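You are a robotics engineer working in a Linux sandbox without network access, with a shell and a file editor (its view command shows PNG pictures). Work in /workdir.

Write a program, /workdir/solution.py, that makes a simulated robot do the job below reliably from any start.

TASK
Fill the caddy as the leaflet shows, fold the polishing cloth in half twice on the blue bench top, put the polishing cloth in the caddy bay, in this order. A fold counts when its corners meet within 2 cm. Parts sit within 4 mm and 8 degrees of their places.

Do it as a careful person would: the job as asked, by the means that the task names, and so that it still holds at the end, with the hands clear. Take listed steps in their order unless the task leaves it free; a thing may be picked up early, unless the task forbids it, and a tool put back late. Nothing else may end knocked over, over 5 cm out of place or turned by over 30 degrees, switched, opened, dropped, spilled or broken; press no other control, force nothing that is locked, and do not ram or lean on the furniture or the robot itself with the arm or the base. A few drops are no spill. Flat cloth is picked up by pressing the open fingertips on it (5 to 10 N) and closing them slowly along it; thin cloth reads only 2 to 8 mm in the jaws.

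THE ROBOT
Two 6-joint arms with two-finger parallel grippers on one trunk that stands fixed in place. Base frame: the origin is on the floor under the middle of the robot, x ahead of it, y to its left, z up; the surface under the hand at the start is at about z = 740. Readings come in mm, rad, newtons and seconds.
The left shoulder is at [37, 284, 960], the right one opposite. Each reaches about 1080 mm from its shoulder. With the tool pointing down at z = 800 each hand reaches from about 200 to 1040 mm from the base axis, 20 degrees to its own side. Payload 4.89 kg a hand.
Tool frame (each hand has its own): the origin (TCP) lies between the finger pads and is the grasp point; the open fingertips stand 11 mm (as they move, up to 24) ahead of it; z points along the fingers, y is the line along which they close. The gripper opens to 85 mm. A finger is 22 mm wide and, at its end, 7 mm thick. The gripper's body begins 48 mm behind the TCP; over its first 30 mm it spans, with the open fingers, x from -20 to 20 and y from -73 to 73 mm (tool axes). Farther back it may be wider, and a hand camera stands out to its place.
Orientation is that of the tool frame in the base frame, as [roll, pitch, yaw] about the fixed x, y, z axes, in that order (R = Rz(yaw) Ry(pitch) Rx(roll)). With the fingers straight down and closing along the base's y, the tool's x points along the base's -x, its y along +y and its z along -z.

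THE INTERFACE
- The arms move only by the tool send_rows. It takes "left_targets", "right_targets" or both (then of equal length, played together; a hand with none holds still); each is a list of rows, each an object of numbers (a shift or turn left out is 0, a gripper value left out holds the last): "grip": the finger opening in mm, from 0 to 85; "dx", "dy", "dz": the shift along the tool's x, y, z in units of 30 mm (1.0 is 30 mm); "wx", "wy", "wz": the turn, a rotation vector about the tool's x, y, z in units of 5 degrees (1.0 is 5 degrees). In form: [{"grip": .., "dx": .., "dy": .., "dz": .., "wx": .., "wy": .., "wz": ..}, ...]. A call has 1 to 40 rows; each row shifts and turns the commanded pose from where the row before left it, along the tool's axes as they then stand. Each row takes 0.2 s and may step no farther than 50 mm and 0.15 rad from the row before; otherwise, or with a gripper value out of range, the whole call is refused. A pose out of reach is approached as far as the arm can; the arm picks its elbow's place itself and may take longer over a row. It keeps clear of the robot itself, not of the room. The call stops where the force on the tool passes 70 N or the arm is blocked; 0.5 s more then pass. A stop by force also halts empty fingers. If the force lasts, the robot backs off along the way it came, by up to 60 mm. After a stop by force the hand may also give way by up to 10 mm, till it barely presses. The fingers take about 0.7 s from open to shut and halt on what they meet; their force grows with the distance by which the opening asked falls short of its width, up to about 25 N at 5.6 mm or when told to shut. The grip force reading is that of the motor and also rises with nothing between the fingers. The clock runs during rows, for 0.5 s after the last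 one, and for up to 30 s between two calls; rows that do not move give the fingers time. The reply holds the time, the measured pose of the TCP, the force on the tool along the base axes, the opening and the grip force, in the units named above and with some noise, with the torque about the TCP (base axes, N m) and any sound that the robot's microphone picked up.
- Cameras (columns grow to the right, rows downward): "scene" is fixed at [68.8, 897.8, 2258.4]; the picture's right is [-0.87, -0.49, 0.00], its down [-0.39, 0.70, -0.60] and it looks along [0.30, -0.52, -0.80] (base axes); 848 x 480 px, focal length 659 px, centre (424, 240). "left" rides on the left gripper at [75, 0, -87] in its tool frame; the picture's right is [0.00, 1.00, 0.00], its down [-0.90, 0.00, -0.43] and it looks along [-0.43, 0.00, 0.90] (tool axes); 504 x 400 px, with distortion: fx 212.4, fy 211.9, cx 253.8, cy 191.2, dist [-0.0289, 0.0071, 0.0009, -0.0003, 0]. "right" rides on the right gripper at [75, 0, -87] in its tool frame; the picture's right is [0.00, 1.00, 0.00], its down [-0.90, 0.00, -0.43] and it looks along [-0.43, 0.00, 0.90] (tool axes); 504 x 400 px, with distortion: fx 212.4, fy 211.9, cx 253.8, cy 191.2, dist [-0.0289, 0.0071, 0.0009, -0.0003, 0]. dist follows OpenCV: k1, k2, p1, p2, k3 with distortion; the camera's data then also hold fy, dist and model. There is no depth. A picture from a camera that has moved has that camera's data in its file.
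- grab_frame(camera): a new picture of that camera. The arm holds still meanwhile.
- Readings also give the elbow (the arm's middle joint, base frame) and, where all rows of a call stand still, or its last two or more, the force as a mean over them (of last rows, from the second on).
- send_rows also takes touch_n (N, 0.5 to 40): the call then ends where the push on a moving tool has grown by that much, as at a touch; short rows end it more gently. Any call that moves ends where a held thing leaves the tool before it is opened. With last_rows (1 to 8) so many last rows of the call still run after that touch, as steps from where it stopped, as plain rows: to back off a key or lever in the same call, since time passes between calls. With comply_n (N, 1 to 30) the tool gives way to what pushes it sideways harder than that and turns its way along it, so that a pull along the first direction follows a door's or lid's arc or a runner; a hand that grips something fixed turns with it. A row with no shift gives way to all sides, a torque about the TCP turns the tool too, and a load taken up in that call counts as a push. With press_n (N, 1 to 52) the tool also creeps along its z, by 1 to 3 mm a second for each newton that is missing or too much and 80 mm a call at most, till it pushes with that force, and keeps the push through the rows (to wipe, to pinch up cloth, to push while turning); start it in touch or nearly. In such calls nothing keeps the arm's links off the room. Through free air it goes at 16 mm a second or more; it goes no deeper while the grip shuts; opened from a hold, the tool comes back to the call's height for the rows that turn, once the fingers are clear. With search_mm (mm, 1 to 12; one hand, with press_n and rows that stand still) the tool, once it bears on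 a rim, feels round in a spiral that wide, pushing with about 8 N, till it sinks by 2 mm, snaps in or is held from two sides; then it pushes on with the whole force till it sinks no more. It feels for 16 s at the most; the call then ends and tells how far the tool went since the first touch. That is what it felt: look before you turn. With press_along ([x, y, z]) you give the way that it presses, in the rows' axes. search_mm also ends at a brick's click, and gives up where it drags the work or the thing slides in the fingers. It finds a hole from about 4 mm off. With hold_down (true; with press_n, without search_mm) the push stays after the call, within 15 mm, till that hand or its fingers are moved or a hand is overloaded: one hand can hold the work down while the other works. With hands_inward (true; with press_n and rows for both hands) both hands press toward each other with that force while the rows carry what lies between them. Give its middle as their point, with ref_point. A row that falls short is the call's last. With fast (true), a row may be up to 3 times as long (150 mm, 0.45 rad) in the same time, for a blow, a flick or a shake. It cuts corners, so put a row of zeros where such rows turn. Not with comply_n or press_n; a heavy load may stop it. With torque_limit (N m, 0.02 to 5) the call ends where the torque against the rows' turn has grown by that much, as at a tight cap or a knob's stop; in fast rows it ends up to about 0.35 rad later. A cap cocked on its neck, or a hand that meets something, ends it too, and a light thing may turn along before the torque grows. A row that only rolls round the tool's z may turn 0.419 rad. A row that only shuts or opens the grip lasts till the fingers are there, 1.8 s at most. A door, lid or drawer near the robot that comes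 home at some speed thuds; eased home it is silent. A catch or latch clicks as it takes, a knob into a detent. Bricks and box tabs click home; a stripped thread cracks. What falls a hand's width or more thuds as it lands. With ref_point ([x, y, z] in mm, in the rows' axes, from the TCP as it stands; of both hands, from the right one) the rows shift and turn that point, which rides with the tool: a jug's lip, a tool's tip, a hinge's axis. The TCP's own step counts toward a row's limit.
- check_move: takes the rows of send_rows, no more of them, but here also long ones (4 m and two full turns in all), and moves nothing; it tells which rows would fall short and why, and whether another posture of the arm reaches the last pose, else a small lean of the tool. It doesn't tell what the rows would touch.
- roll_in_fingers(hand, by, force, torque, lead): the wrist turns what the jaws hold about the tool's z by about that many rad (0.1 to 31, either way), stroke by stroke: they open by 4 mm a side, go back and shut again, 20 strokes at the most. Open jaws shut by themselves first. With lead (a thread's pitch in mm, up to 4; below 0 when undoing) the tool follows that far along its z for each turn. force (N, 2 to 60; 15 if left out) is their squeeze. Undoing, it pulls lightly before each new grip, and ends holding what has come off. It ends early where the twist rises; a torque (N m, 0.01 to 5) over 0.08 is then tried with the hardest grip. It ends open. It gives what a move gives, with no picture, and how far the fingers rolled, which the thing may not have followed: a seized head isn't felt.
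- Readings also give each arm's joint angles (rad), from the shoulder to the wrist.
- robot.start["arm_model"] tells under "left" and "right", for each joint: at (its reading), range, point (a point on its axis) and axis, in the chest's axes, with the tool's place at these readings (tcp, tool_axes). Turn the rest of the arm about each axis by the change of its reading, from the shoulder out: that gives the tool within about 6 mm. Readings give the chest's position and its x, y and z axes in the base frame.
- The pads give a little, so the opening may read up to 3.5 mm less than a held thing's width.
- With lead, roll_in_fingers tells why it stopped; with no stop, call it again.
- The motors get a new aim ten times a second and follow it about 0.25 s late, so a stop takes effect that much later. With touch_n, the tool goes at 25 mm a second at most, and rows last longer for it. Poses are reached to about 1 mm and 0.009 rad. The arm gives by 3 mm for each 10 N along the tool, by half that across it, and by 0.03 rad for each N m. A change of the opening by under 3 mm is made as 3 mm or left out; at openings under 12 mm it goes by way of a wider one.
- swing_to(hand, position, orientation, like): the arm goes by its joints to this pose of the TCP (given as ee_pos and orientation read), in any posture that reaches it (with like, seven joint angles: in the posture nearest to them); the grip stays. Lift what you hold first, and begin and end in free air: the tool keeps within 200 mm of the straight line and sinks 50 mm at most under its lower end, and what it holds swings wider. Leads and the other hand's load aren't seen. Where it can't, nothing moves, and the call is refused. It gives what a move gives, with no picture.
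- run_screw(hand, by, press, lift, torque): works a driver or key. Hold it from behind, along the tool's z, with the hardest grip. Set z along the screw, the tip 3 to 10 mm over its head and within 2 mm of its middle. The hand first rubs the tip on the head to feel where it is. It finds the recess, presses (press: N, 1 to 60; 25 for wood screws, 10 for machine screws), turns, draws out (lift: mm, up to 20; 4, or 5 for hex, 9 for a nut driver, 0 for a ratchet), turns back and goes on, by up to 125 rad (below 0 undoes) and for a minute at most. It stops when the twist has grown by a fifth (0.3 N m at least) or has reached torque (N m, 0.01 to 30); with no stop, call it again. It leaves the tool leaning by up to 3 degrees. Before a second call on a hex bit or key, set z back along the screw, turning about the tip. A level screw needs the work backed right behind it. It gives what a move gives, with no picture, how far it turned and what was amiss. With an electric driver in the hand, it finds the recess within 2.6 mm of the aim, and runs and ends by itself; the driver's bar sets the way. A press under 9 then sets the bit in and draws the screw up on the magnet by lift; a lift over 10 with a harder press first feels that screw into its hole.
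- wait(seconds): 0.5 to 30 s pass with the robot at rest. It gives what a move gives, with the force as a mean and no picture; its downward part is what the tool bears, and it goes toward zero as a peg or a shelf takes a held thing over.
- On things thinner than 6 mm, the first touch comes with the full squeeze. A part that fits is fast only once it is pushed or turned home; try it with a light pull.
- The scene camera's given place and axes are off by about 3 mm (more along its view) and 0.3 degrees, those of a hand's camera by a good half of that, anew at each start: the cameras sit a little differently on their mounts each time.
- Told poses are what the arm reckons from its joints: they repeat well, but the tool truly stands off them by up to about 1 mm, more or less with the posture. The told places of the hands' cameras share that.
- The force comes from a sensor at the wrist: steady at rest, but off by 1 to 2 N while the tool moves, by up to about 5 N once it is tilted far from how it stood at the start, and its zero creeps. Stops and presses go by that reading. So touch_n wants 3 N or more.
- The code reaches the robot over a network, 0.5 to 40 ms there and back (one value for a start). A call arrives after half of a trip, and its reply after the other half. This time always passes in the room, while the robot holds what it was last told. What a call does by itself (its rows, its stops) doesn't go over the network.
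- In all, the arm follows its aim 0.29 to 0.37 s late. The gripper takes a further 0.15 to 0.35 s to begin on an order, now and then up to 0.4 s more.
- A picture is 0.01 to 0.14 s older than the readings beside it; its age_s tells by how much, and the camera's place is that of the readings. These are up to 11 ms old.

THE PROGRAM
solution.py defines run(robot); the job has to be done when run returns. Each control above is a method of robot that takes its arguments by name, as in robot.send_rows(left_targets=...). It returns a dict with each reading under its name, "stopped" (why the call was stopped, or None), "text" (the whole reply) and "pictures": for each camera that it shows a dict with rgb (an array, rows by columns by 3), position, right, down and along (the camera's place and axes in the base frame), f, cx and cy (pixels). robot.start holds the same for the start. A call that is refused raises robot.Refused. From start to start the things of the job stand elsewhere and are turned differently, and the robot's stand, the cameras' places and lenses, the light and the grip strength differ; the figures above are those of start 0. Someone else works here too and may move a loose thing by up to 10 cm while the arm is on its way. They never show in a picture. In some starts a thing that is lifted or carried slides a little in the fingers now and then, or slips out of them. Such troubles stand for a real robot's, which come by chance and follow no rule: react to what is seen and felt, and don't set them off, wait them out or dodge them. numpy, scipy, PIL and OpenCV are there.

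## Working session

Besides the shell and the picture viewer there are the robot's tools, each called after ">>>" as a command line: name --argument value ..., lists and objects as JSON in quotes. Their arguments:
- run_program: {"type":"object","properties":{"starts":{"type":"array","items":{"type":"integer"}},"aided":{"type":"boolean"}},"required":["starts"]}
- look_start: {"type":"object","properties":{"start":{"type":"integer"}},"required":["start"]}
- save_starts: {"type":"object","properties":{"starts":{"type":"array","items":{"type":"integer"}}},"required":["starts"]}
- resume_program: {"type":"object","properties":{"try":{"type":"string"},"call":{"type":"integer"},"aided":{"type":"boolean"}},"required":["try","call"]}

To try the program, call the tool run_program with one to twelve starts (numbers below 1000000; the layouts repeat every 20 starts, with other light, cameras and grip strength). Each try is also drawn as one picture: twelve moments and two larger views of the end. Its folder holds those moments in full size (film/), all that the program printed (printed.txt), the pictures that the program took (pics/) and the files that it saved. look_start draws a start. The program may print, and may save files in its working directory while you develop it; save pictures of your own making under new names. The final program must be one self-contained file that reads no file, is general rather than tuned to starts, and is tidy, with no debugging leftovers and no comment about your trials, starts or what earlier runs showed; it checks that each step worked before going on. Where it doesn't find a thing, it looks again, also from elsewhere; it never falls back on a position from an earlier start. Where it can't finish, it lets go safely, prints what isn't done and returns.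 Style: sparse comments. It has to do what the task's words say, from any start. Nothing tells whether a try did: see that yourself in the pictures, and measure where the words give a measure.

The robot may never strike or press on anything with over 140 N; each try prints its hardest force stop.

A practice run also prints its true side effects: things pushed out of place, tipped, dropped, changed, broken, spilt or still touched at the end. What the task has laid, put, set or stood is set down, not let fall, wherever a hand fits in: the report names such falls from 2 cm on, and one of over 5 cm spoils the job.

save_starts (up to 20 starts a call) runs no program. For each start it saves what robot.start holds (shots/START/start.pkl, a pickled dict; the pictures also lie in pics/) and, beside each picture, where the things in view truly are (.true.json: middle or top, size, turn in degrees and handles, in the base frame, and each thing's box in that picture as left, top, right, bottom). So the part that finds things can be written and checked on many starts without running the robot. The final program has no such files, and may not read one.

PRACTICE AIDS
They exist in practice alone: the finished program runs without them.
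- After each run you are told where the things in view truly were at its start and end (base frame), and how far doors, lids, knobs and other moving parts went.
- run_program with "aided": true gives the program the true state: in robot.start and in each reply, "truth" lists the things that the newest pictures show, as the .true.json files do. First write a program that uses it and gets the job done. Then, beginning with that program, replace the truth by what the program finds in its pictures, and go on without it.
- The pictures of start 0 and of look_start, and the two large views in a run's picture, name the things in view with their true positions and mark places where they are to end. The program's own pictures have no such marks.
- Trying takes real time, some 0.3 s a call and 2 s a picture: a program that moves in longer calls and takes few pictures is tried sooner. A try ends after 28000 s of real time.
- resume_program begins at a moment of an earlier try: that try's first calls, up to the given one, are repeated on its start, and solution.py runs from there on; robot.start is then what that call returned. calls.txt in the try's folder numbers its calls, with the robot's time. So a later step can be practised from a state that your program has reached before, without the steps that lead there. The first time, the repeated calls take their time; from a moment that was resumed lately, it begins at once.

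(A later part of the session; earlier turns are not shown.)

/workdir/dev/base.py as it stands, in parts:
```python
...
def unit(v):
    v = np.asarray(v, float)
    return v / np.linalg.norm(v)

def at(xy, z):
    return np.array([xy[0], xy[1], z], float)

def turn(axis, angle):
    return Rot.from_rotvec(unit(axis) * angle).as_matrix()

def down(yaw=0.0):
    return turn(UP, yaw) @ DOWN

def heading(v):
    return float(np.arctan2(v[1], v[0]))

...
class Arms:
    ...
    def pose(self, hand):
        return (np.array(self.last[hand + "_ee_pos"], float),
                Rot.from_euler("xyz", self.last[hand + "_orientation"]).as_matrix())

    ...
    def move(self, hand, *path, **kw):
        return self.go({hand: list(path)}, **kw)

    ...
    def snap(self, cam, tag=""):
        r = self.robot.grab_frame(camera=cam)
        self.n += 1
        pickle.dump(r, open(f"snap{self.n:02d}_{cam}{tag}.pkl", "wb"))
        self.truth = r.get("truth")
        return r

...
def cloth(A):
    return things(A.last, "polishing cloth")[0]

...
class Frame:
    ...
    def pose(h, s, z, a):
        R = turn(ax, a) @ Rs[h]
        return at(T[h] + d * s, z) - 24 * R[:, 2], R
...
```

>>> run_program --starts '[0,1,4,7,10,13,16,19]' --aided true

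```text
start 0: the program ran to its end; ended at 109 s after 43 calls; force stops 0; side effects: none; picture: runs/013_start0/film.png
truly, at the start (base frame, mm): grey caddy middle [621.0, -315.0, 755.0], turned -143.0 degrees; polish bottle middle [828.0, -213.0, 789.0], turned -179.0 degrees; felt dauber middle [582.0, 395.0, 772.0], turned 178.0 degrees; felt dauber middle [685.0, 239.0, 772.0], turned -124.0 degrees; hole gauge middle [882.0, -277.0, 771.0], turned 75.0 degrees; polishing cloth middle [644.0, 53.0, 741.0], its own corners [[527.0, 245.0, 741.0], [455.0, -65.0, 741.0], [761.0, -134.0, 741.0], [834.0, 170.0, 742.0]], 99% lying open; blue bench top top [770.0, 0.0, 740.0], turned 90.0 degrees; caddy bay top [601.0, -290.0, 744.0], turned 37.0 degrees
truly, at the end (base frame, mm): grey caddy middle [621.0, -315.0, 755.0], turned -143.0 degrees; polish bottle middle [828.0, -213.0, 789.0], turned -179.0 degrees; felt dauber middle [582.0, 395.0, 772.0], turned 178.0 degrees; felt dauber middle [685.0, 239.0, 772.0], turned -124.0 degrees; hole gauge middle [882.0, -277.0, 771.0], turned 75.0 degrees; polishing cloth middle [610.0, -271.0, 751.0], its own corners [[632.0, -170.0, 745.0], [627.0, -172.0, 750.0], [625.0, -174.0, 748.0], [633.0, -174.0, 747.0]], 26% lying open; blue bench top top [770.0, 0.0, 740.0], turned 90.0 degrees; caddy bay top [601.0, -290.0, 744.0], turned 37.0 degrees
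pinch [762.6, 762.4] [2.4, 3.5]
tension [-0.3, 0.4] [2.4, 2.4]
fold1 u [-1 -1  1  1] v [ 160 -159  159 -160] z [3 2 1 1] S 320.0 top 8
near left [8.8, 8.4] dv [-36,33,-36,33] du [-3,-1,-3,-1]
[4.9, 4.5] up u [-4  2  0  2] v [13 -7  0 -6] z [21 21 19 19] S 21.0 top 178
laid u [-4  2  2  1] v [ 9 -6  0 -4] z [1 5 2 3] S 16.8 top 42
   SHORT: right hand out of reach, approached as far as the arm can: row 6 (row 6: joint 3 at its end (1 is at the shoulder); short by 5.0 mm and 0.0 rad)
fold2 u [-4  2  2  1] v [ 9 -6  1 -4] z [1 5 2 3] S 16.8 top 25
hang 9.4  u [ 3 -2 -1  0] v [-2  1  1  0] z [144 166 161 165] S 22.9 top 215
carried u [ 2 -2  4 -4] v [ 3  0 -1 -2] z [ 5 10  7  8] S 8.6 top 33
open 0.26 centre [-18,-9]

start 1: the program ran to its end; ended at 110 s after 43 calls; force stops 0; side effects: none; picture: runs/013_start1/film.png
truly, at the start (base frame, mm): grey caddy middle [595.0, -242.0, 755.0], turned 90.0 degrees; polish bottle middle [866.0, -219.0, 789.0], turned -121.0 degrees; felt dauber middle [648.0, 289.0, 772.0], turned 149.0 degrees; felt dauber middle [473.0, 336.0, 772.0], turned -162.0 degrees; hole gauge middle [878.0, -306.0, 771.0], turned -102.0 degrees; polishing cloth middle [689.0, 65.0, 741.0], its own corners [[569.0, 255.0, 741.0], [502.0, -56.0, 741.0], [809.0, -120.0, 741.0], [877.0, 185.0, 742.0]], 99% lying open; blue bench top top [770.0, 0.0, 740.0], turned 90.0 degrees; caddy bay top [627.0, -242.0, 744.0], turned -90.0 degrees
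truly, at the end (base frame, mm): grey caddy middle [595.0, -242.0, 755.0], turned 90.0 degrees; polish bottle middle [866.0, -219.0, 789.0], turned -121.0 degrees; felt dauber middle [648.0, 289.0, 772.0], turned 149.0 degrees; felt dauber middle [473.0, 336.0, 772.0], turned -162.0 degrees; hole gauge middle [878.0, -306.0, 771.0], turned -102.0 degrees; polishing cloth middle [612.0, -228.0, 751.0], its own corners [[554.0, -164.0, 745.0], [567.0, -141.0, 745.0], [557.0, -142.0, 745.0], [552.0, -161.0, 748.0]], 25% lying open; blue bench top top [770.0, 0.0, 740.0], turned 90.0 degrees; caddy bay top [627.0, -242.0, 744.0], turned -90.0 degrees; leaflet middle [981.0, 61.0, 873.0], turned -86.0 degrees
pinch [762.9, 762.6] [2.4, 3.6]
tension [-0.2, -0.1] [2.4, 2.4]
fold1 u [-2  1 -1  2] v [ 160 -158  158 -160] z [3 2 1 1] S 320.5 top 17
near left [7.6, 6.4] dv [-34,37,-33,34] du [-3,-1,-3,-1]
[4.8, 6.0] up u [ 6 -8  8 -6] v [ 10 -16   7  -1] z [21 33 19 22] S 32.2 top 178
laid u [  7 -10  11  -8] v [ 1  8 -7 -2] z [1 4 1 1] S 25.7 top 42
fold2 u [  7 -11  11  -8] v [ 1  7 -6 -3] z [1 3 1 1] S 25.6 top 27
hang 7.1  u [ 25 -15  -1  -9] v [-9  9  2 -2] z [173 175 184 175] S 43.6 top 222
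carried u [-1  7 -3 -3] v [-12  13 -10  10] z [5 5 8 5] S 26.4 top 39
open 0.25 centre [-14,-15]

start 4: the program ran to its end; ended at 107 s after 43 calls; force stops 0; side effects: none; picture: runs/013_start4/film.png
truly, at the start (base frame, mm): grey caddy middle [506.0, -253.0, 755.0], turned -87.0 degrees; polish bottle middle [737.0, -53.0, 789.0], turned -177.0 degrees; felt dauber middle [551.0, 349.0, 772.0], turned 117.0 degrees; felt dauber middle [709.0, 519.0, 772.0], turned -135.0 degrees; hole gauge middle [646.0, -95.0, 771.0], turned -159.0 degrees; polishing cloth middle [606.0, 152.0, 741.0], its own corners [[489.0, 344.0, 741.0], [417.0, 34.0, 741.0], [723.0, -34.0, 741.0], [793.0, 269.0, 750.0]], 99% lying open; blue bench top top [670.0, 100.0, 740.0], turned 90.0 degrees; caddy bay top [474.0, -255.0, 744.0], turned 93.0 degrees; leaflet middle [886.0, 207.0, 873.0], turned -91.0 degrees
truly, at the end (base frame, mm): grey caddy middle [506.0, -253.0, 755.0], turned -87.0 degrees; polish bottle middle [737.0, -53.0, 789.0], turned -177.0 degrees; felt dauber middle [551.0, 349.0, 772.0], turned 117.0 degrees; felt dauber middle [709.0, 519.0, 772.0], turned -135.0 degrees; polishing cloth middle [470.0, -265.0, 755.0], its own corners [[410.0, -301.0, 745.0], [400.0, -187.0, 747.0], [403.0, -188.0, 745.0], [419.0, -241.0, 745.0]], 21% lying open; blue bench top top [670.0, 100.0, 740.0], turned 90.0 degrees; caddy bay top [474.0, -255.0, 744.0], turned 93.0 degrees
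pinch [762.7, 763.3] [2.4, 2.4]
tension [-0.3, 0.1] [2.4, 2.4]
fold1 u [-1 -2  2  0] v [ 160 -158  158 -160] z [3 3 1 1] S 320.2 top 8
near left [4.4, 4.0] dv [-35,32,-34,31] du [-1,4,-1,2]
[4.4, 4.0] up u [-3  1  0  2] v [15 -9  0 -6] z [22 24 19 21] S 24.2 top 179
laid u [-5  2  2  1] v [ 9 -5  0 -4] z [1 6 1 3] S 16.1 top 41
   SHORT: right hand out of reach, approached as far as the arm can: row 6 (row 6: joint 3 at its end (1 is at the shoulder); short by 12.0 mm and 0.0 rad)
fold2 u [-5  2  2  2] v [10 -5  0 -4] z [1 6 1 3] S 17.0 top 27
hang 11.6  u [ 17 -17   6  -6] v [ 4  1 -3 -2] z [135 164 141 153] S 45.0 top 213
carried u [ 18 -17  13 -14] v [-69  39  -9  39] z [5 7 5 5] S 114.5 top 53
open 0.21 centre [10,-4]

start 7: the program ran to its end; ended at 102 s after 44 calls; force stops 0; side effects: none; picture: runs/013_start7/film.png
truly, at the start (base frame, mm): grey caddy middle [599.0, -231.0, 755.0], turned -62.0 degrees; polish bottle middle [901.0, -98.0, 789.0], turned 137.0 degrees; felt dauber middle [763.0, 364.0, 772.0], turned -79.0 degrees; felt dauber middle [840.0, 361.0, 772.0], turned -126.0 degrees; hole gauge middle [797.0, -82.0, 771.0], turned -82.0 degrees; polishing cloth middle [644.0, 174.0, 741.0], its own corners [[528.0, 367.0, 741.0], [454.0, 58.0, 741.0], [759.0, -14.0, 741.0], [835.0, 290.0, 742.0]], 99% lying open; blue bench top top [770.0, 100.0, 740.0], turned 90.0 degrees; caddy bay top [570.0, -247.0, 744.0], turned 118.0 degrees; leaflet middle [987.0, 161.0, 873.0], turned -93.0 degrees
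truly, at the end (base frame, mm): grey caddy middle [599.0, -231.0, 755.0], turned -62.0 degrees; polish bottle middle [901.0, -98.0, 789.0], turned 137.0 degrees; hole gauge middle [797.0, -82.0, 771.0], turned -82.0 degrees; polishing cloth middle [580.0, -218.0, 758.0], its own corners [[527.0, -332.0, 745.0], [575.0, -357.0, 745.0], [468.0, -198.0, 750.0], [596.0, -47.0, 749.0]], 29% lying open; blue bench top top [770.0, 100.0, 740.0], turned 90.0 degrees; caddy bay top [570.0, -247.0, 744.0], turned 118.0 degrees; leaflet middle [987.0, 161.0, 873.0], turned -93.0 degrees
, approached as far as the arm can: row 13 (row 13: joint 6 at its end (1 is at the shoulder); short by 22.0 mm and 0.14 rad)
   SHORT: left hand out of reach, approached as far as the arm can: row 1 (row 1: joint 6 at its end (1 is at the shoulder); short by 11.0 mm and 0.035 rad)
   SHORT: left hand out of reach, approached as far as the arm can: row 25 (row 25: the arm would meet the other arm; short by 3.0 mm and 0.0 rad)
   SHORT: left hand out of reach, approached as far as the arm can: row 2 (row 2: the arm would meet the other arm; short by 3.0 mm and 0.0 rad)
   stopped: stopped in row 6 (right hand): the arm was blocked (hand on the other arm); the commanded pose is now the meas
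near right [27.6, 27.6] dv [-30,29,-29,27] du [-30,-23,-28,-24]
   SHORT: left hand out of reach, approached as far as the arm can: row 1 (row 1: the arm would meet the other arm; short by 11.0 mm and 0.035 rad)
   stopped: stopped in row 1 (left hand): the arm was blocked (arm near the other arm); the commanded pose is now the meas
[27.6, 27.6] up u [-5  2 -3  6] v [ 133 -127  127 -133] z [3 2 1 1] S 266.1 top 32
   SHORT: right hand out of reach, approached as far as the arm can: row 1 (row 1: the arm would meet the other arm; short by 13.0 mm and 0.0 rad)
laid u [-4  2 -4  6] v [ 134 -127  127 -134] z [3 2 1 1] S 267.3 top 34
   SHORT: left hand out of reach, approached as far as the arm can: row 1 (row 1: joint 6 at its end (1 is at the shoulder); short by 16.0 mm and 0.035 rad)
fold2 u [-4  1 -3  6] v [ 134 -128  128 -134] z [3 2 1 1] S 267.5 top 34
   SHORT: left hand out of reach, approached as far as the arm can: row 1 (row 1: joint 6 at its end (1 is at the shoulder); short by 20.0 mm and 0.035 rad)
   SHORT: right hand out of reach, approached as far as the arm can: row 2 (row 2: the arm would meet the other arm; short by 14.0 mm and 0.105 rad)
   SHORT: right hand out of reach, approached as far as the arm can: row 1 (row 1: the arm would meet the other arm; short by 8.0 mm and 0.122 rad)
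   SHORT: right hand out of reach, approached as far as the arm can: row 1 (row 1: the arm would meet the other arm; short by 3.0 mm and 0.035 rad)
   SHORT: right hand out of reach, approached as far as the arm can: row 1 (row 1: the arm would meet the other arm; short by 4.0 mm and 0.07 rad)
hang 2.9  u [-7  1 -2  8] v [ 128 -123  130 -134] z [2 3 1 1] S 264.4 top 25
carried u [  9  62   9 -80] v [ -99 -112  194   17] z [ 5  5  9 10] S 310.7 top 47
open 0.29 centre [-20,22]

start 10: the program ran to its end; ended at 109 s after 43 calls; force stops 0; side effects: none; picture: runs/013_start10/film.png
truly, at the start (base frame, mm): grey caddy middle [582.0, -380.0, 755.0], turned -29.0 degrees; polish bottle middle [780.0, -424.0, 789.0], turned -14.0 degrees; felt dauber middle [636.0, 333.0, 772.0], turned 163.0 degrees; felt dauber middle [789.0, 242.0, 772.0], turned -28.0 degrees; hole gauge middle [770.0, -254.0, 771.0], turned -159.0 degrees; polishing cloth middle [587.0, 38.0, 741.0], its own corners [[486.0, 239.0, 741.0], [388.0, -63.0, 741.0], [688.0, -158.0, 741.0], [786.0, 139.0, 742.0]], 99% lying open; blue bench top top [720.0, -50.0, 740.0], turned 90.0 degrees; caddy bay top [566.0, -408.0, 744.0], turned 151.0 degrees; leaflet middle [935.0, -33.0, 873.0], turned -95.0 degrees
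truly, at the end (base frame, mm): grey caddy middle [582.0, -380.0, 755.0], turned -29.0 degrees; polish bottle middle [780.0, -424.0, 789.0], turned -14.0 degrees; felt dauber middle [636.0, 333.0, 772.0], turned 163.0 degrees; felt dauber middle [789.0, 242.0, 772.0], turned -28.0 degrees; hole gauge middle [770.0, -254.0, 771.0], turned -159.0 degrees; polishing cloth middle [572.0, -416.0, 754.0], its own corners [[566.0, -488.0, 745.0], [470.0, -434.0, 746.0], [471.0, -431.0, 745.0], [520.0, -469.0, 745.0]], 21% lying open; blue bench top top [720.0, -50.0, 740.0], turned 90.0 degrees; caddy bay top [566.0, -408.0, 744.0], turned 151.0 degrees
pinch [762.9, 762.8] [2.2, 2.2]
tension [0.2, 0.1] [2.2, 2.2]
fold1 u [ 0 -2  2  0] v [ 159 -159  158 -159] z [3 3 1 1] S 318.5 top 9
near left [4.8, 5.2] dv [-36,32,-36,32] du [-3,1,-3,0]
[4.4, 4.1] up u [-6  4 -2  4] v [15 -8  0 -7] z [21 21 19 19] S 24.1 top 179
laid u [-5  4 -1  3] v [ 8 -6  1 -3] z [1 6 3 4] S 17.2 top 41
fold2 u [-5  3  0  2] v [ 8 -7  1 -3] z [1 6 3 4] S 18.0 top 20
hang 11.5  u [  9 -12   5  -2] v [ 5 -3 -1  0] z [134 168 143 156] S 41.1 top 215
carried u [ 66 -42  17 -42] v [-13   9  -9  12] z [5 6 5 5] S 110.8 top 50
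open 0.21 centre [9,-4]

start 13: the program ran to its end; ended at 104 s after 43 calls; force stops 0; side effects: none; picture: runs/013_start13/film.png
truly, at the start (base frame, mm): grey caddy middle [558.0, -399.0, 755.0], turned 39.0 degrees; polish bottle middle [814.0, -303.0, 789.0], turned 77.0 degrees; felt dauber middle [646.0, 218.0, 772.0], turned -90.0 degrees; felt dauber middle [720.0, 272.0, 772.0], turned -116.0 degrees; hole gauge middle [790.0, -239.0, 771.0], turned -109.0 degrees; polishing cloth middle [604.0, 25.0, 741.0], its own corners [[479.0, 212.0, 741.0], [420.0, -101.0, 741.0], [729.0, -157.0, 741.0], [789.0, 150.0, 742.0]], 99% lying open; blue bench top top [720.0, -50.0, 740.0], turned 90.0 degrees; caddy bay top [578.0, -424.0, 744.0], turned -141.0 degrees; leaflet middle [949.0, -46.0, 873.0], turned -92.0 degrees
truly, at the end (base frame, mm): grey caddy middle [558.0, -399.0, 755.0], turned 39.0 degrees; polish bottle middle [814.0, -303.0, 789.0], turned 77.0 degrees; felt dauber middle [646.0, 218.0, 772.0], turned -90.0 degrees; felt dauber middle [720.0, 272.0, 772.0], turned -116.0 degrees; hole gauge middle [790.0, -239.0, 771.0], turned -109.0 degrees; polishing cloth middle [594.0, -415.0, 756.0], its own corners [[630.0, -468.0, 745.0], [581.0, -504.0, 756.0], [588.0, -505.0, 745.0], [611.0, -480.0, 745.0]], 20% lying open; blue bench top top [720.0, -50.0, 740.0], turned 90.0 degrees; caddy bay top [578.0, -424.0, 744.0], turned -141.0 degrees
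pinch [762.9, 762.8] [5.2, 4.8]
tension [-0.1, 0.8] [2.4, 2.4]
fold1 u [ 0 -2  1  1] v [ 161 -158  157 -161] z [3 3 1 1] S 322.4 top 17
near left [7.1, 5.2] dv [-36,34,-35,33] du [-1,5,0,4]
[4.8, 4.1] up u [-10   7  -5   8] v [11 -6 -2 -3] z [19 25 17 19] S 24.6 top 177
laid u [-10   7  -5   8] v [ 3  2 -3 -2] z [1 7 3 4] S 19.0 top 41
fold2 u [-10   7  -6   9] v [ 2  2 -2 -2] z [1 7 3 4] S 19.0 top 26
hang 6.4  u [ 9 -7  0 -2] v [-3  4  1 -2] z [130 170 146 164] S 43.3 top 213
carried u [ 23 -18   7 -11] v [ 26 -19  11 -18] z [ 5 16  5  5] S 61.8 top 41
open 0.2 centre [18,-3]

start 16: the program ran to its end; ended at 96 s after 45 calls; force stops 0; side effects: none; picture: runs/013_start16/film.png
truly, at the start (base frame, mm): grey caddy middle [561.0, -356.0, 755.0], turned -3.0 degrees; polish bottle middle [503.0, -106.0, 789.0], turned -19.0 degrees; felt dauber middle [612.0, 392.0, 772.0], turned 128.0 degrees; felt dauber middle [503.0, 393.0, 772.0], turned 145.0 degrees; hole gauge middle [758.0, -284.0, 771.0], turned -74.0 degrees; polishing cloth middle [571.0, 113.0, 741.0], its own corners [[443.0, 298.0, 741.0], [389.0, -15.0, 741.0], [698.0, -67.0, 741.0], [754.0, 241.0, 742.0]], 99% lying open; blue bench top top [670.0, 50.0, 740.0], turned 90.0 degrees; caddy bay top [559.0, -388.0, 744.0], turned 177.0 degrees; leaflet middle [900.0, 88.0, 873.0], turned -91.0 degrees
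truly, at the end (base frame, mm): grey caddy middle [561.0, -356.0, 755.0], turned -3.0 degrees; polish bottle middle [503.0, -106.0, 789.0], turned -19.0 degrees; felt dauber middle [612.0, 392.0, 772.0], turned 128.0 degrees; felt dauber middle [503.0, 393.0, 772.0], turned 145.0 degrees; hole gauge middle [758.0, -284.0, 771.0], turned -74.0 degrees; polishing cloth middle [633.0, 95.0, 749.0], its own corners [[604.0, 235.0, 741.0], [488.0, 123.0, 741.0], [640.0, -65.0, 741.0], [596.0, 191.0, 741.0]], 45% lying open; blue bench top top [670.0, 50.0, 740.0], turned 90.0 degrees; caddy bay top [559.0, -388.0, 744.0], turned 177.0 degrees; leaflet middle [921.0, 83.0, 873.0], turned -95.0 degrees
t hand out of reach, approached as far as the arm can: row 30 (row 30: the arm would meet the other arm; short by 3.0 mm and 0.0 rad)
   SHORT: left hand out of reach, approached as far as the arm can: row 17 (row 17: the arm would meet the other arm; short by 3.0 mm and 0.0 rad)
   stopped: stopped in row 2 (left hand): the arm was blocked (forearm on the other arm); the commanded pose is now the me
near right [64.4, 64.7] dv [-18,-2,-27,0] du [-20,8,-13,-15]
   SHORT: left hand out of reach, approached as far as the arm can: row 1 (row 1: the arm would meet the other arm; short by 14.0 mm and 0.052 rad)
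[66.0, 64.7] up u [  29 -133    2  102] v [ 151  -92  102 -161] z [1 1 1 1] S 320.5 top 29
   SHORT: left hand out of reach, approached as far as the arm can: row 1 (row 1: joint 6 at its end (1 is at the shoulder); short by 4.0 mm and 0.035 rad)
laid u [  30 -133    2  102] v [ 152  -93  102 -161] z [1 1 1 1] S 321.4 top 29
   SHORT: left hand out of reach, approached as far as the arm can: row 1 (row 1: joint 6 at its end (1 is at the shoulder); short by 10.0 mm and 0.035 rad)
fold2 u [  15 -116   -2  103] v [ 137  -75   84 -146] z [1 1 1 1] S 296.3 top 38
   SHORT: left hand out of reach, approached as far as the arm can: row 1 (row 1: joint 6 at its end (1 is at the shoulder); short by 21.0 mm and 0.052 rad)
   SHORT: right hand out of reach, approached as far as the arm can: row 1 (row 1: the arm would meet the other arm; short by 18.0 mm and 0.122 rad)
   SHORT: right hand out of reach, approached as far as the arm can: row 1 (row 1: the arm would meet the other arm; short by 7.0 mm and 0.122 rad)
   SHORT: right hand out of reach, approached as far as the arm can: row 2 (row 2: the arm would meet the other arm; short by 3.0 mm and 0.052 rad)
   SHORT: right hand out of reach, approached as far as the arm can: row 5 (row 5: the arm would meet the robot's body; short by 0.0 mm and 0.0 rad)
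   SHORT: right hand out of reach, approached as far as the arm can: row 1 (row 1: the arm would meet the other arm; short by 8.0 mm and 0.122 rad)
hang 41.9  u [  23 -122    3   95] v [ 144  -83   93 -154] z [1 1 1 1] S 306.6 top 43
   stopped: stopped in row 5 (right hand): the held thing left the tool; the commanded pose is now the measured one
   stopped: stopped in row 3 (right hand): the held thing left the tool; the commanded pose is now the measured one
carried u [  2 -93   2  89] v [ 116  -14   71 -173] z [1 1 1 1] S 302.2 top 50
open 0.45 centre [48,487]

start 19: the program ran to its end; ended at 94 s after 43 calls; force stops 0; side effects: none; picture: runs/013_start19/film.png
truly, at the start (base frame, mm): grey caddy middle [564.0, -167.0, 755.0], turned -99.0 degrees; polish bottle middle [844.0, -149.0, 789.0], turned -124.0 degrees; felt dauber middle [785.0, 316.0, 772.0], turned -121.0 degrees; felt dauber middle [568.0, 418.0, 772.0], turned 7.0 degrees; hole gauge middle [760.0, -97.0, 771.0], turned -125.0 degrees; polishing cloth middle [566.0, 143.0, 741.0], its own corners [[446.0, 333.0, 741.0], [379.0, 22.0, 741.0], [686.0, -42.0, 741.0], [754.0, 263.0, 742.0]], 99% lying open; blue bench top top [720.0, 100.0, 740.0], turned 90.0 degrees; caddy bay top [532.0, -162.0, 744.0], turned 81.0 degrees; leaflet middle [953.0, 109.0, 873.0], turned -91.0 degrees
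truly, at the end (base frame, mm): grey caddy middle [564.0, -167.0, 755.0], turned -99.0 degrees; polish bottle middle [844.0, -149.0, 789.0], turned -124.0 degrees; felt dauber middle [785.0, 316.0, 772.0], turned -121.0 degrees; felt dauber middle [568.0, 418.0, 772.0], turned 7.0 degrees; hole gauge middle [760.0, -97.0, 771.0], turned -125.0 degrees; polishing cloth middle [529.0, -157.0, 756.0], its own corners [[460.0, -175.0, 745.0], [463.0, -92.0, 748.0], [461.0, -101.0, 745.0], [483.0, -139.0, 745.0]], 19% lying open; blue bench top top [720.0, 100.0, 740.0], turned 90.0 degrees; caddy bay top [532.0, -162.0, 744.0], turned 81.0 degrees
pinch [762.7, 762.5] [2.4, 2.4]
tension [-0.1, 0.3] [2.4, 2.4]
fold1 u [ 0 -1  1  1] v [ 161 -159  158 -160] z [3 2 1 1] S 320.1 top 8
near left [6.0, 5.2] dv [-34,35,-33,34] du [-1,2,-1,2]
[4.4, 4.0] up u [-6  3 -3  6] v [ 8 -5  0 -3] z [21 25 19 17] S 16.6 top 178
laid u [-5  3 -2  4] v [ 5  1  0 -5] z [1 6 3 4] S 14.2 top 42
   SHORT: right hand out of reach, approached as far as the arm can: row 3 (row 3: joint 3 at its end (1 is at the shoulder); short by 8.0 mm and 0.0 rad)
fold2 u [-5  3 -2  4] v [ 5 -1  0 -5] z [1 6 3 4] S 14.2 top 23
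hang 7.6  u [ -1 -18  12   7] v [ 0  8 -2 -5] z [123 182 156 182] S 61.9 top 216
carried u [  4 -11  18 -11] v [-49  33  -9  24] z [5 8 5 5] S 83.1 top 43
open 0.19 centre [-4,-4]
```

```bash
cd /workdir && rm -rf runs/013_start7 runs/013_start16 && CROP=90,20,414,280 python3 dev/sheet.py 013 6 280 '*right@-5:' '*left@-1'
```

```text
36
```

View /workdir/v/s.png

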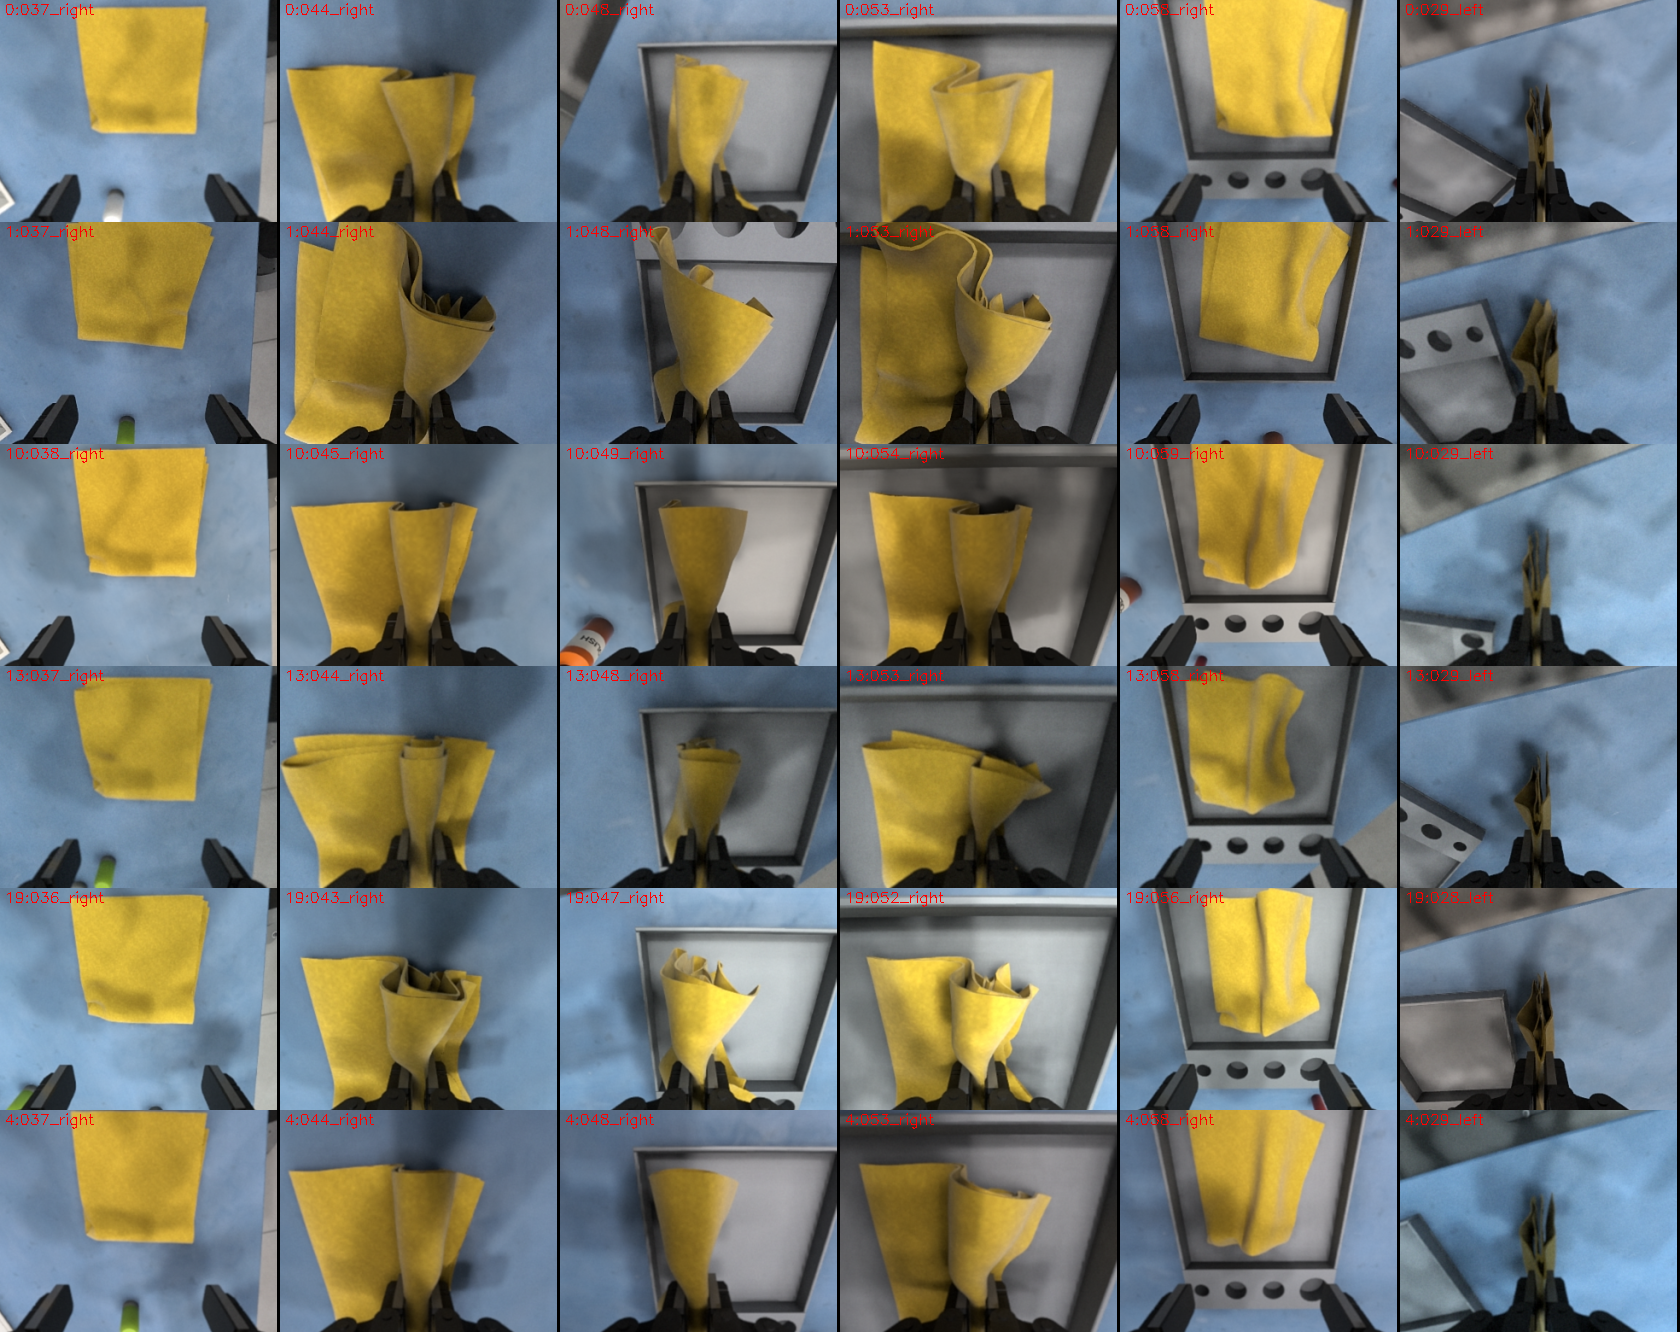

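```bash
cd /workdir
grep -H -E "SPREAD|variant" runs/005*/printed.txt runs/006*/printed.txt | sed 's/runs.//;s/.printed.txt//' | tr '\n' ' '; mkdir -p /tmp/x; python3 - <<'EOF'
import glob,cv2,numpy as np
fs=[]
for r in ['006_start14','006_start2','006_start18','006_start12']:
    g=sorted(f for f in glob.glob(f'/workdir/runs/{r}/pics/*.png') if '/000_' not in f); fs+=g[-4:]
ims=[cv2.resize(cv2.imread(f)[20:330,60:444],(384,310)) for f in fs]
cv2.imwrite('/workdir/v/s.png',np.vstack([np.hstack(ims[i:i+4]) for i in range(0,len(ims),4)]))
EOF
```

```text
005_start10:SPREAD 35.1 005_start10:SPREAD 54.7 005_start12:SPREAD 45.2 005_start12:SPREAD 52.0 005_start14:SPREAD 65.3 005_start14:SPREAD 204.2 005_start18:SPREAD 45.6 005_start18:SPREAD 41.8 006_start10:SPREAD 26.1 006_start10:variant 3 006_start10:SPREAD 59.6 006_start12:SPREAD 28.3 006_start12:variant 2 006_start12:SPREAD 73.8 006_start14:SPREAD 15.4 006_start14:variant 0 006_start14:SPREAD 66.3 006_start18:SPREAD 65.2 006_start18:variant 1 006_start18:SPREAD 79.9 006_start2:SPREAD 26.2 006_start2:variant 4 006_start2:SPREAD 82.4 006_start7:SPREAD 48.5 006_start7:variant 5 006_start7:SPREAD 106.3 
```

View /workdir/v/s.png

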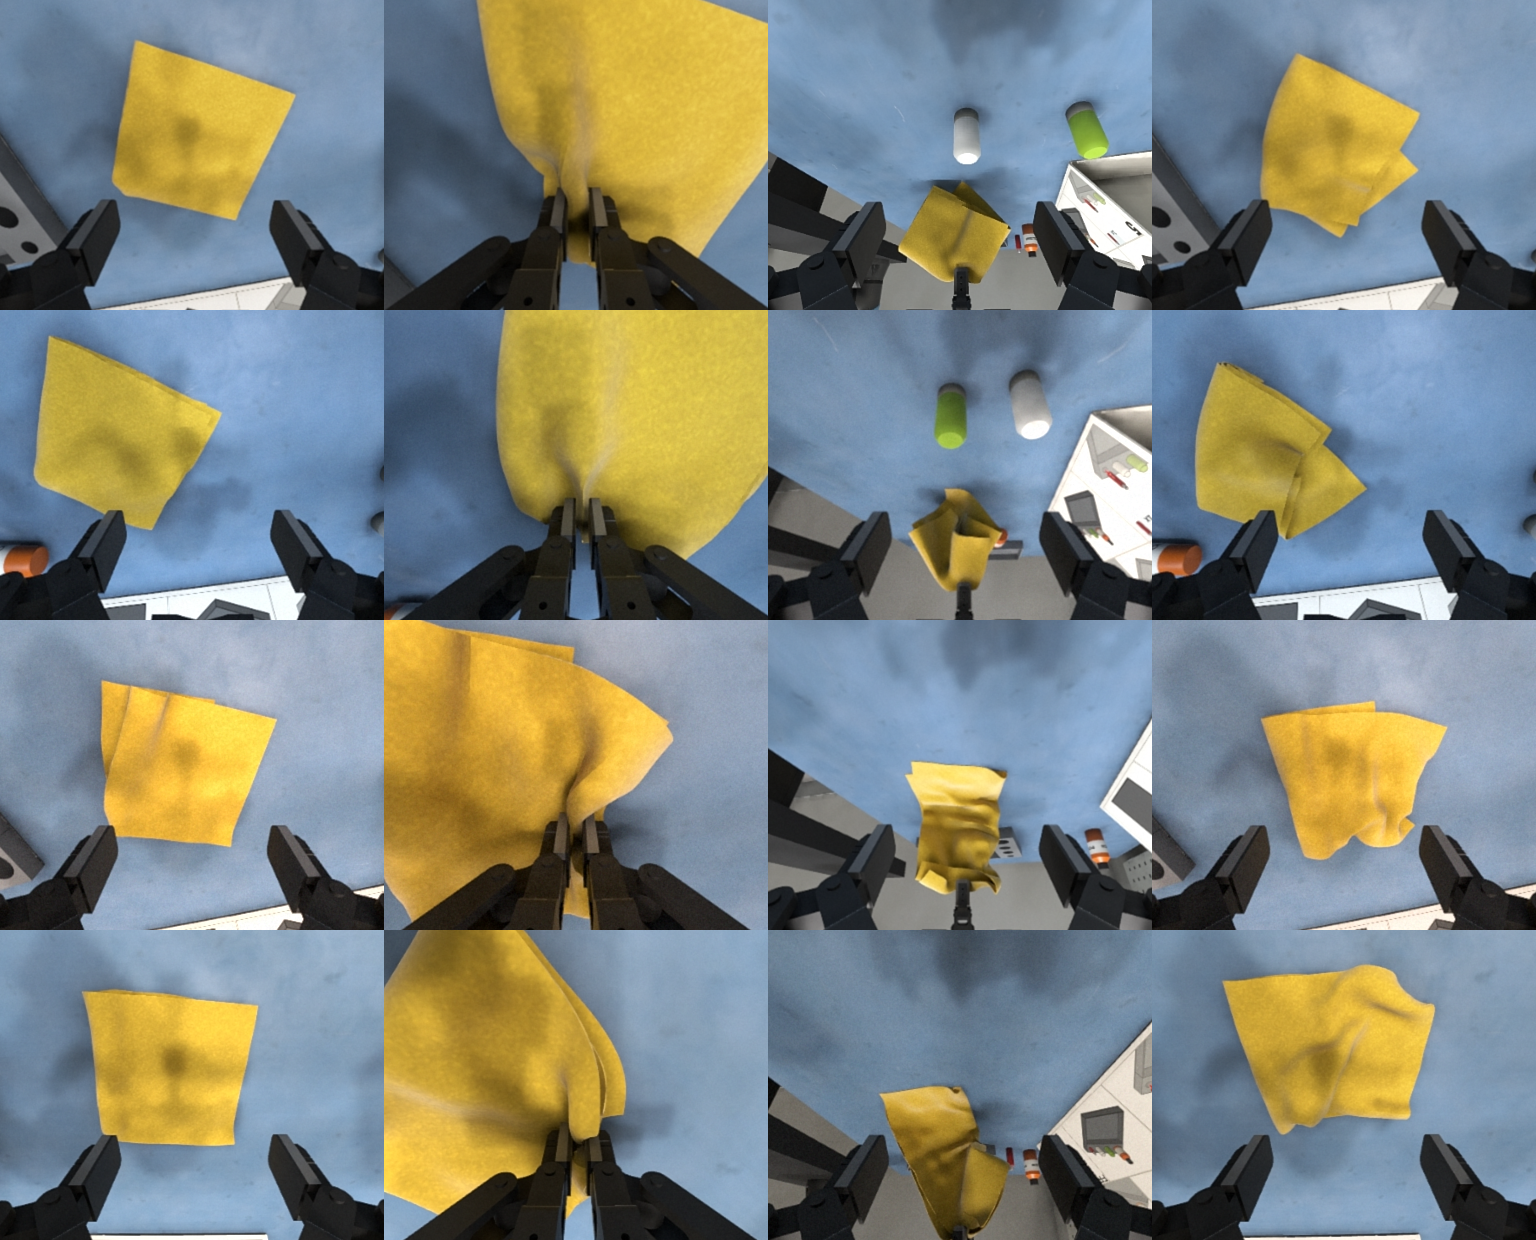

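```bash
cd /workdir && CROP=60,20,444,280 python3 dev/sheet.py 013 6 300 '*right@:2' '*left@0'
```

```text
18
```

View /workdir/v/s.png

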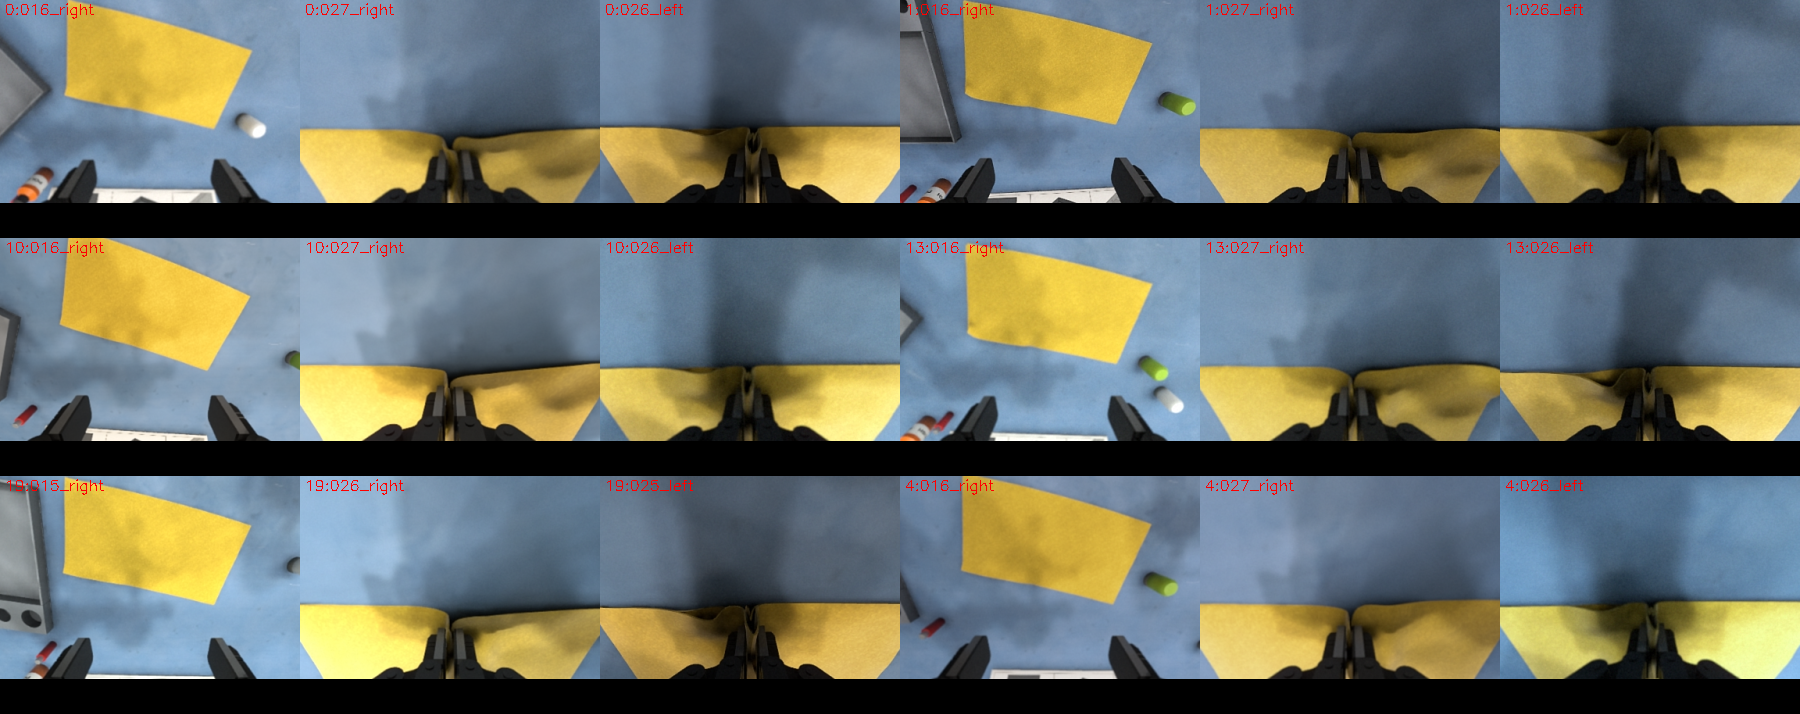

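```bash
cd /workdir && head -12 runs/013_start1/calls.txt | tr '\n' ';' && cat > dev/exp13.py <<'EOF'
def run(robot):
    A = Arms(robot)
    c = cloth(A); print(c["corners"], c["top_z"])
    C = np.array(c["corners"])[:, :2]; m = C.mean(0)
    FR = C[np.argmax((C - m) @ [1, -.6])]; FL = C[np.argmax((C - m) @ [1, .6])]
    v = unit(FL - FR); u = np.array([v[1], -v[0]])
    R = down(heading(v)) @ turn([0, 1, 0], -0.55)
    A.move("right", (at(FR - 10 * v, 900), R, 85), (at(FR + 0 * v - 10 * u, 785), R, 85)); A.snap("right")
    R = down(heading(u) + np.pi) @ turn([0, 1, 0], -0.4)
    A.move("right", (at(FR + 60 * v, 860), R, 85), (at(FR + 60 * v - 20 * u, 795), R, 85)); A.snap("right")
    R = down(heading(v))
    p = FR + 150 * v - 10 * u
    A.move("right", (at(p, 850), R, 0), (at(p, 778), R, 0))
    A.move("right", (at(p, 745), R), step=3, touch_n=3)
    z = A.pose("right")[0][2]
    A.move("right", (at(p, z + 3), R))
    A.move("right", (at(p - 175 * v, z + 3), R), step=8)
    c = cloth(A); print(z, c["corners"], c["top_z"])
    R = down(heading(v)) @ turn([0, 1, 0], -0.55)
    A.move("right", (at(FR - 10 * v, 830), R, 85), (at(FR + 0 * v - 10 * u, 785), R, 85)); A.snap("right")
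EOF
cat dev/base.py dev/exp13.py > solution.py
```

```text
1 3.9 s send_rows;2 5.2 s send_rows;3 6.6 s send_rows;4 16.4 s send_rows;5 22.2 s send_rows;6 26.8 s send_rows;7 28.2 s send_rows;8 30.1 s send_rows;9 32.3 s send_rows;10 34.9 s send_rows;11 34.9 s grab_frame;12 40.6 s send_rows;
```

>>> resume_program --try "013_start1" --call 11 --aided true

```text
start 1: the program ran to its end; ended at 55 s after 10 calls; force stops 0; side effects: none; picture: runs/014_start1/film.png
truly, at the start (base frame, mm): grey caddy middle [595.0, -242.0, 755.0], turned 90.0 degrees; polish bottle middle [866.0, -219.0, 789.0], turned -121.0 degrees; felt dauber middle [648.0, 289.0, 772.0], turned 149.0 degrees; felt dauber middle [473.0, 336.0, 772.0], turned -162.0 degrees; hole gauge middle [878.0, -306.0, 771.0], turned -102.0 degrees; polishing cloth middle [689.0, 65.0, 741.0], its own corners [[569.0, 255.0, 741.0], [502.0, -56.0, 741.0], [809.0, -120.0, 741.0], [877.0, 185.0, 742.0]], 99% lying open; blue bench top top [770.0, 0.0, 740.0], turned 90.0 degrees; caddy bay top [627.0, -242.0, 744.0], turned -90.0 degrees
truly, at the end (base frame, mm): grey caddy middle [595.0, -242.0, 755.0], turned 90.0 degrees; polish bottle middle [866.0, -219.0, 789.0], turned -121.0 degrees; felt dauber middle [648.0, 289.0, 772.0], turned 149.0 degrees; felt dauber middle [473.0, 336.0, 772.0], turned -162.0 degrees; hole gauge middle [878.0, -306.0, 771.0], turned -102.0 degrees; polishing cloth middle [588.0, 13.0, 742.0], its own corners [[583.0, 190.0, 743.0], [458.0, -103.0, 742.0], [457.0, -101.0, 741.0], [584.0, 188.0, 741.0]], 50% lying open; blue bench top top [770.0, 0.0, 740.0], turned 90.0 degrees; caddy bay top [627.0, -243.0, 744.0], turned -90.0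 degrees; leaflet middle [981.0, 61.0, 873.0], turned -86.0 degrees
[[485.0, -75.0, 742.0], [625.0, -104.0, 741.0], [703.0, 197.0, 741.0], [550.0, 237.0, 743.0]] 757.0
766.2 [[456.0, -101.0, 741.0], [611.0, -137.0, 740.0], [727.0, 122.0, 741.0], [583.0, 190.0, 743.0]] 768.0
```

```bash
cd /workdir && python3 dev/sheet.py 014 3 560 '*right'
```

```text
4
```

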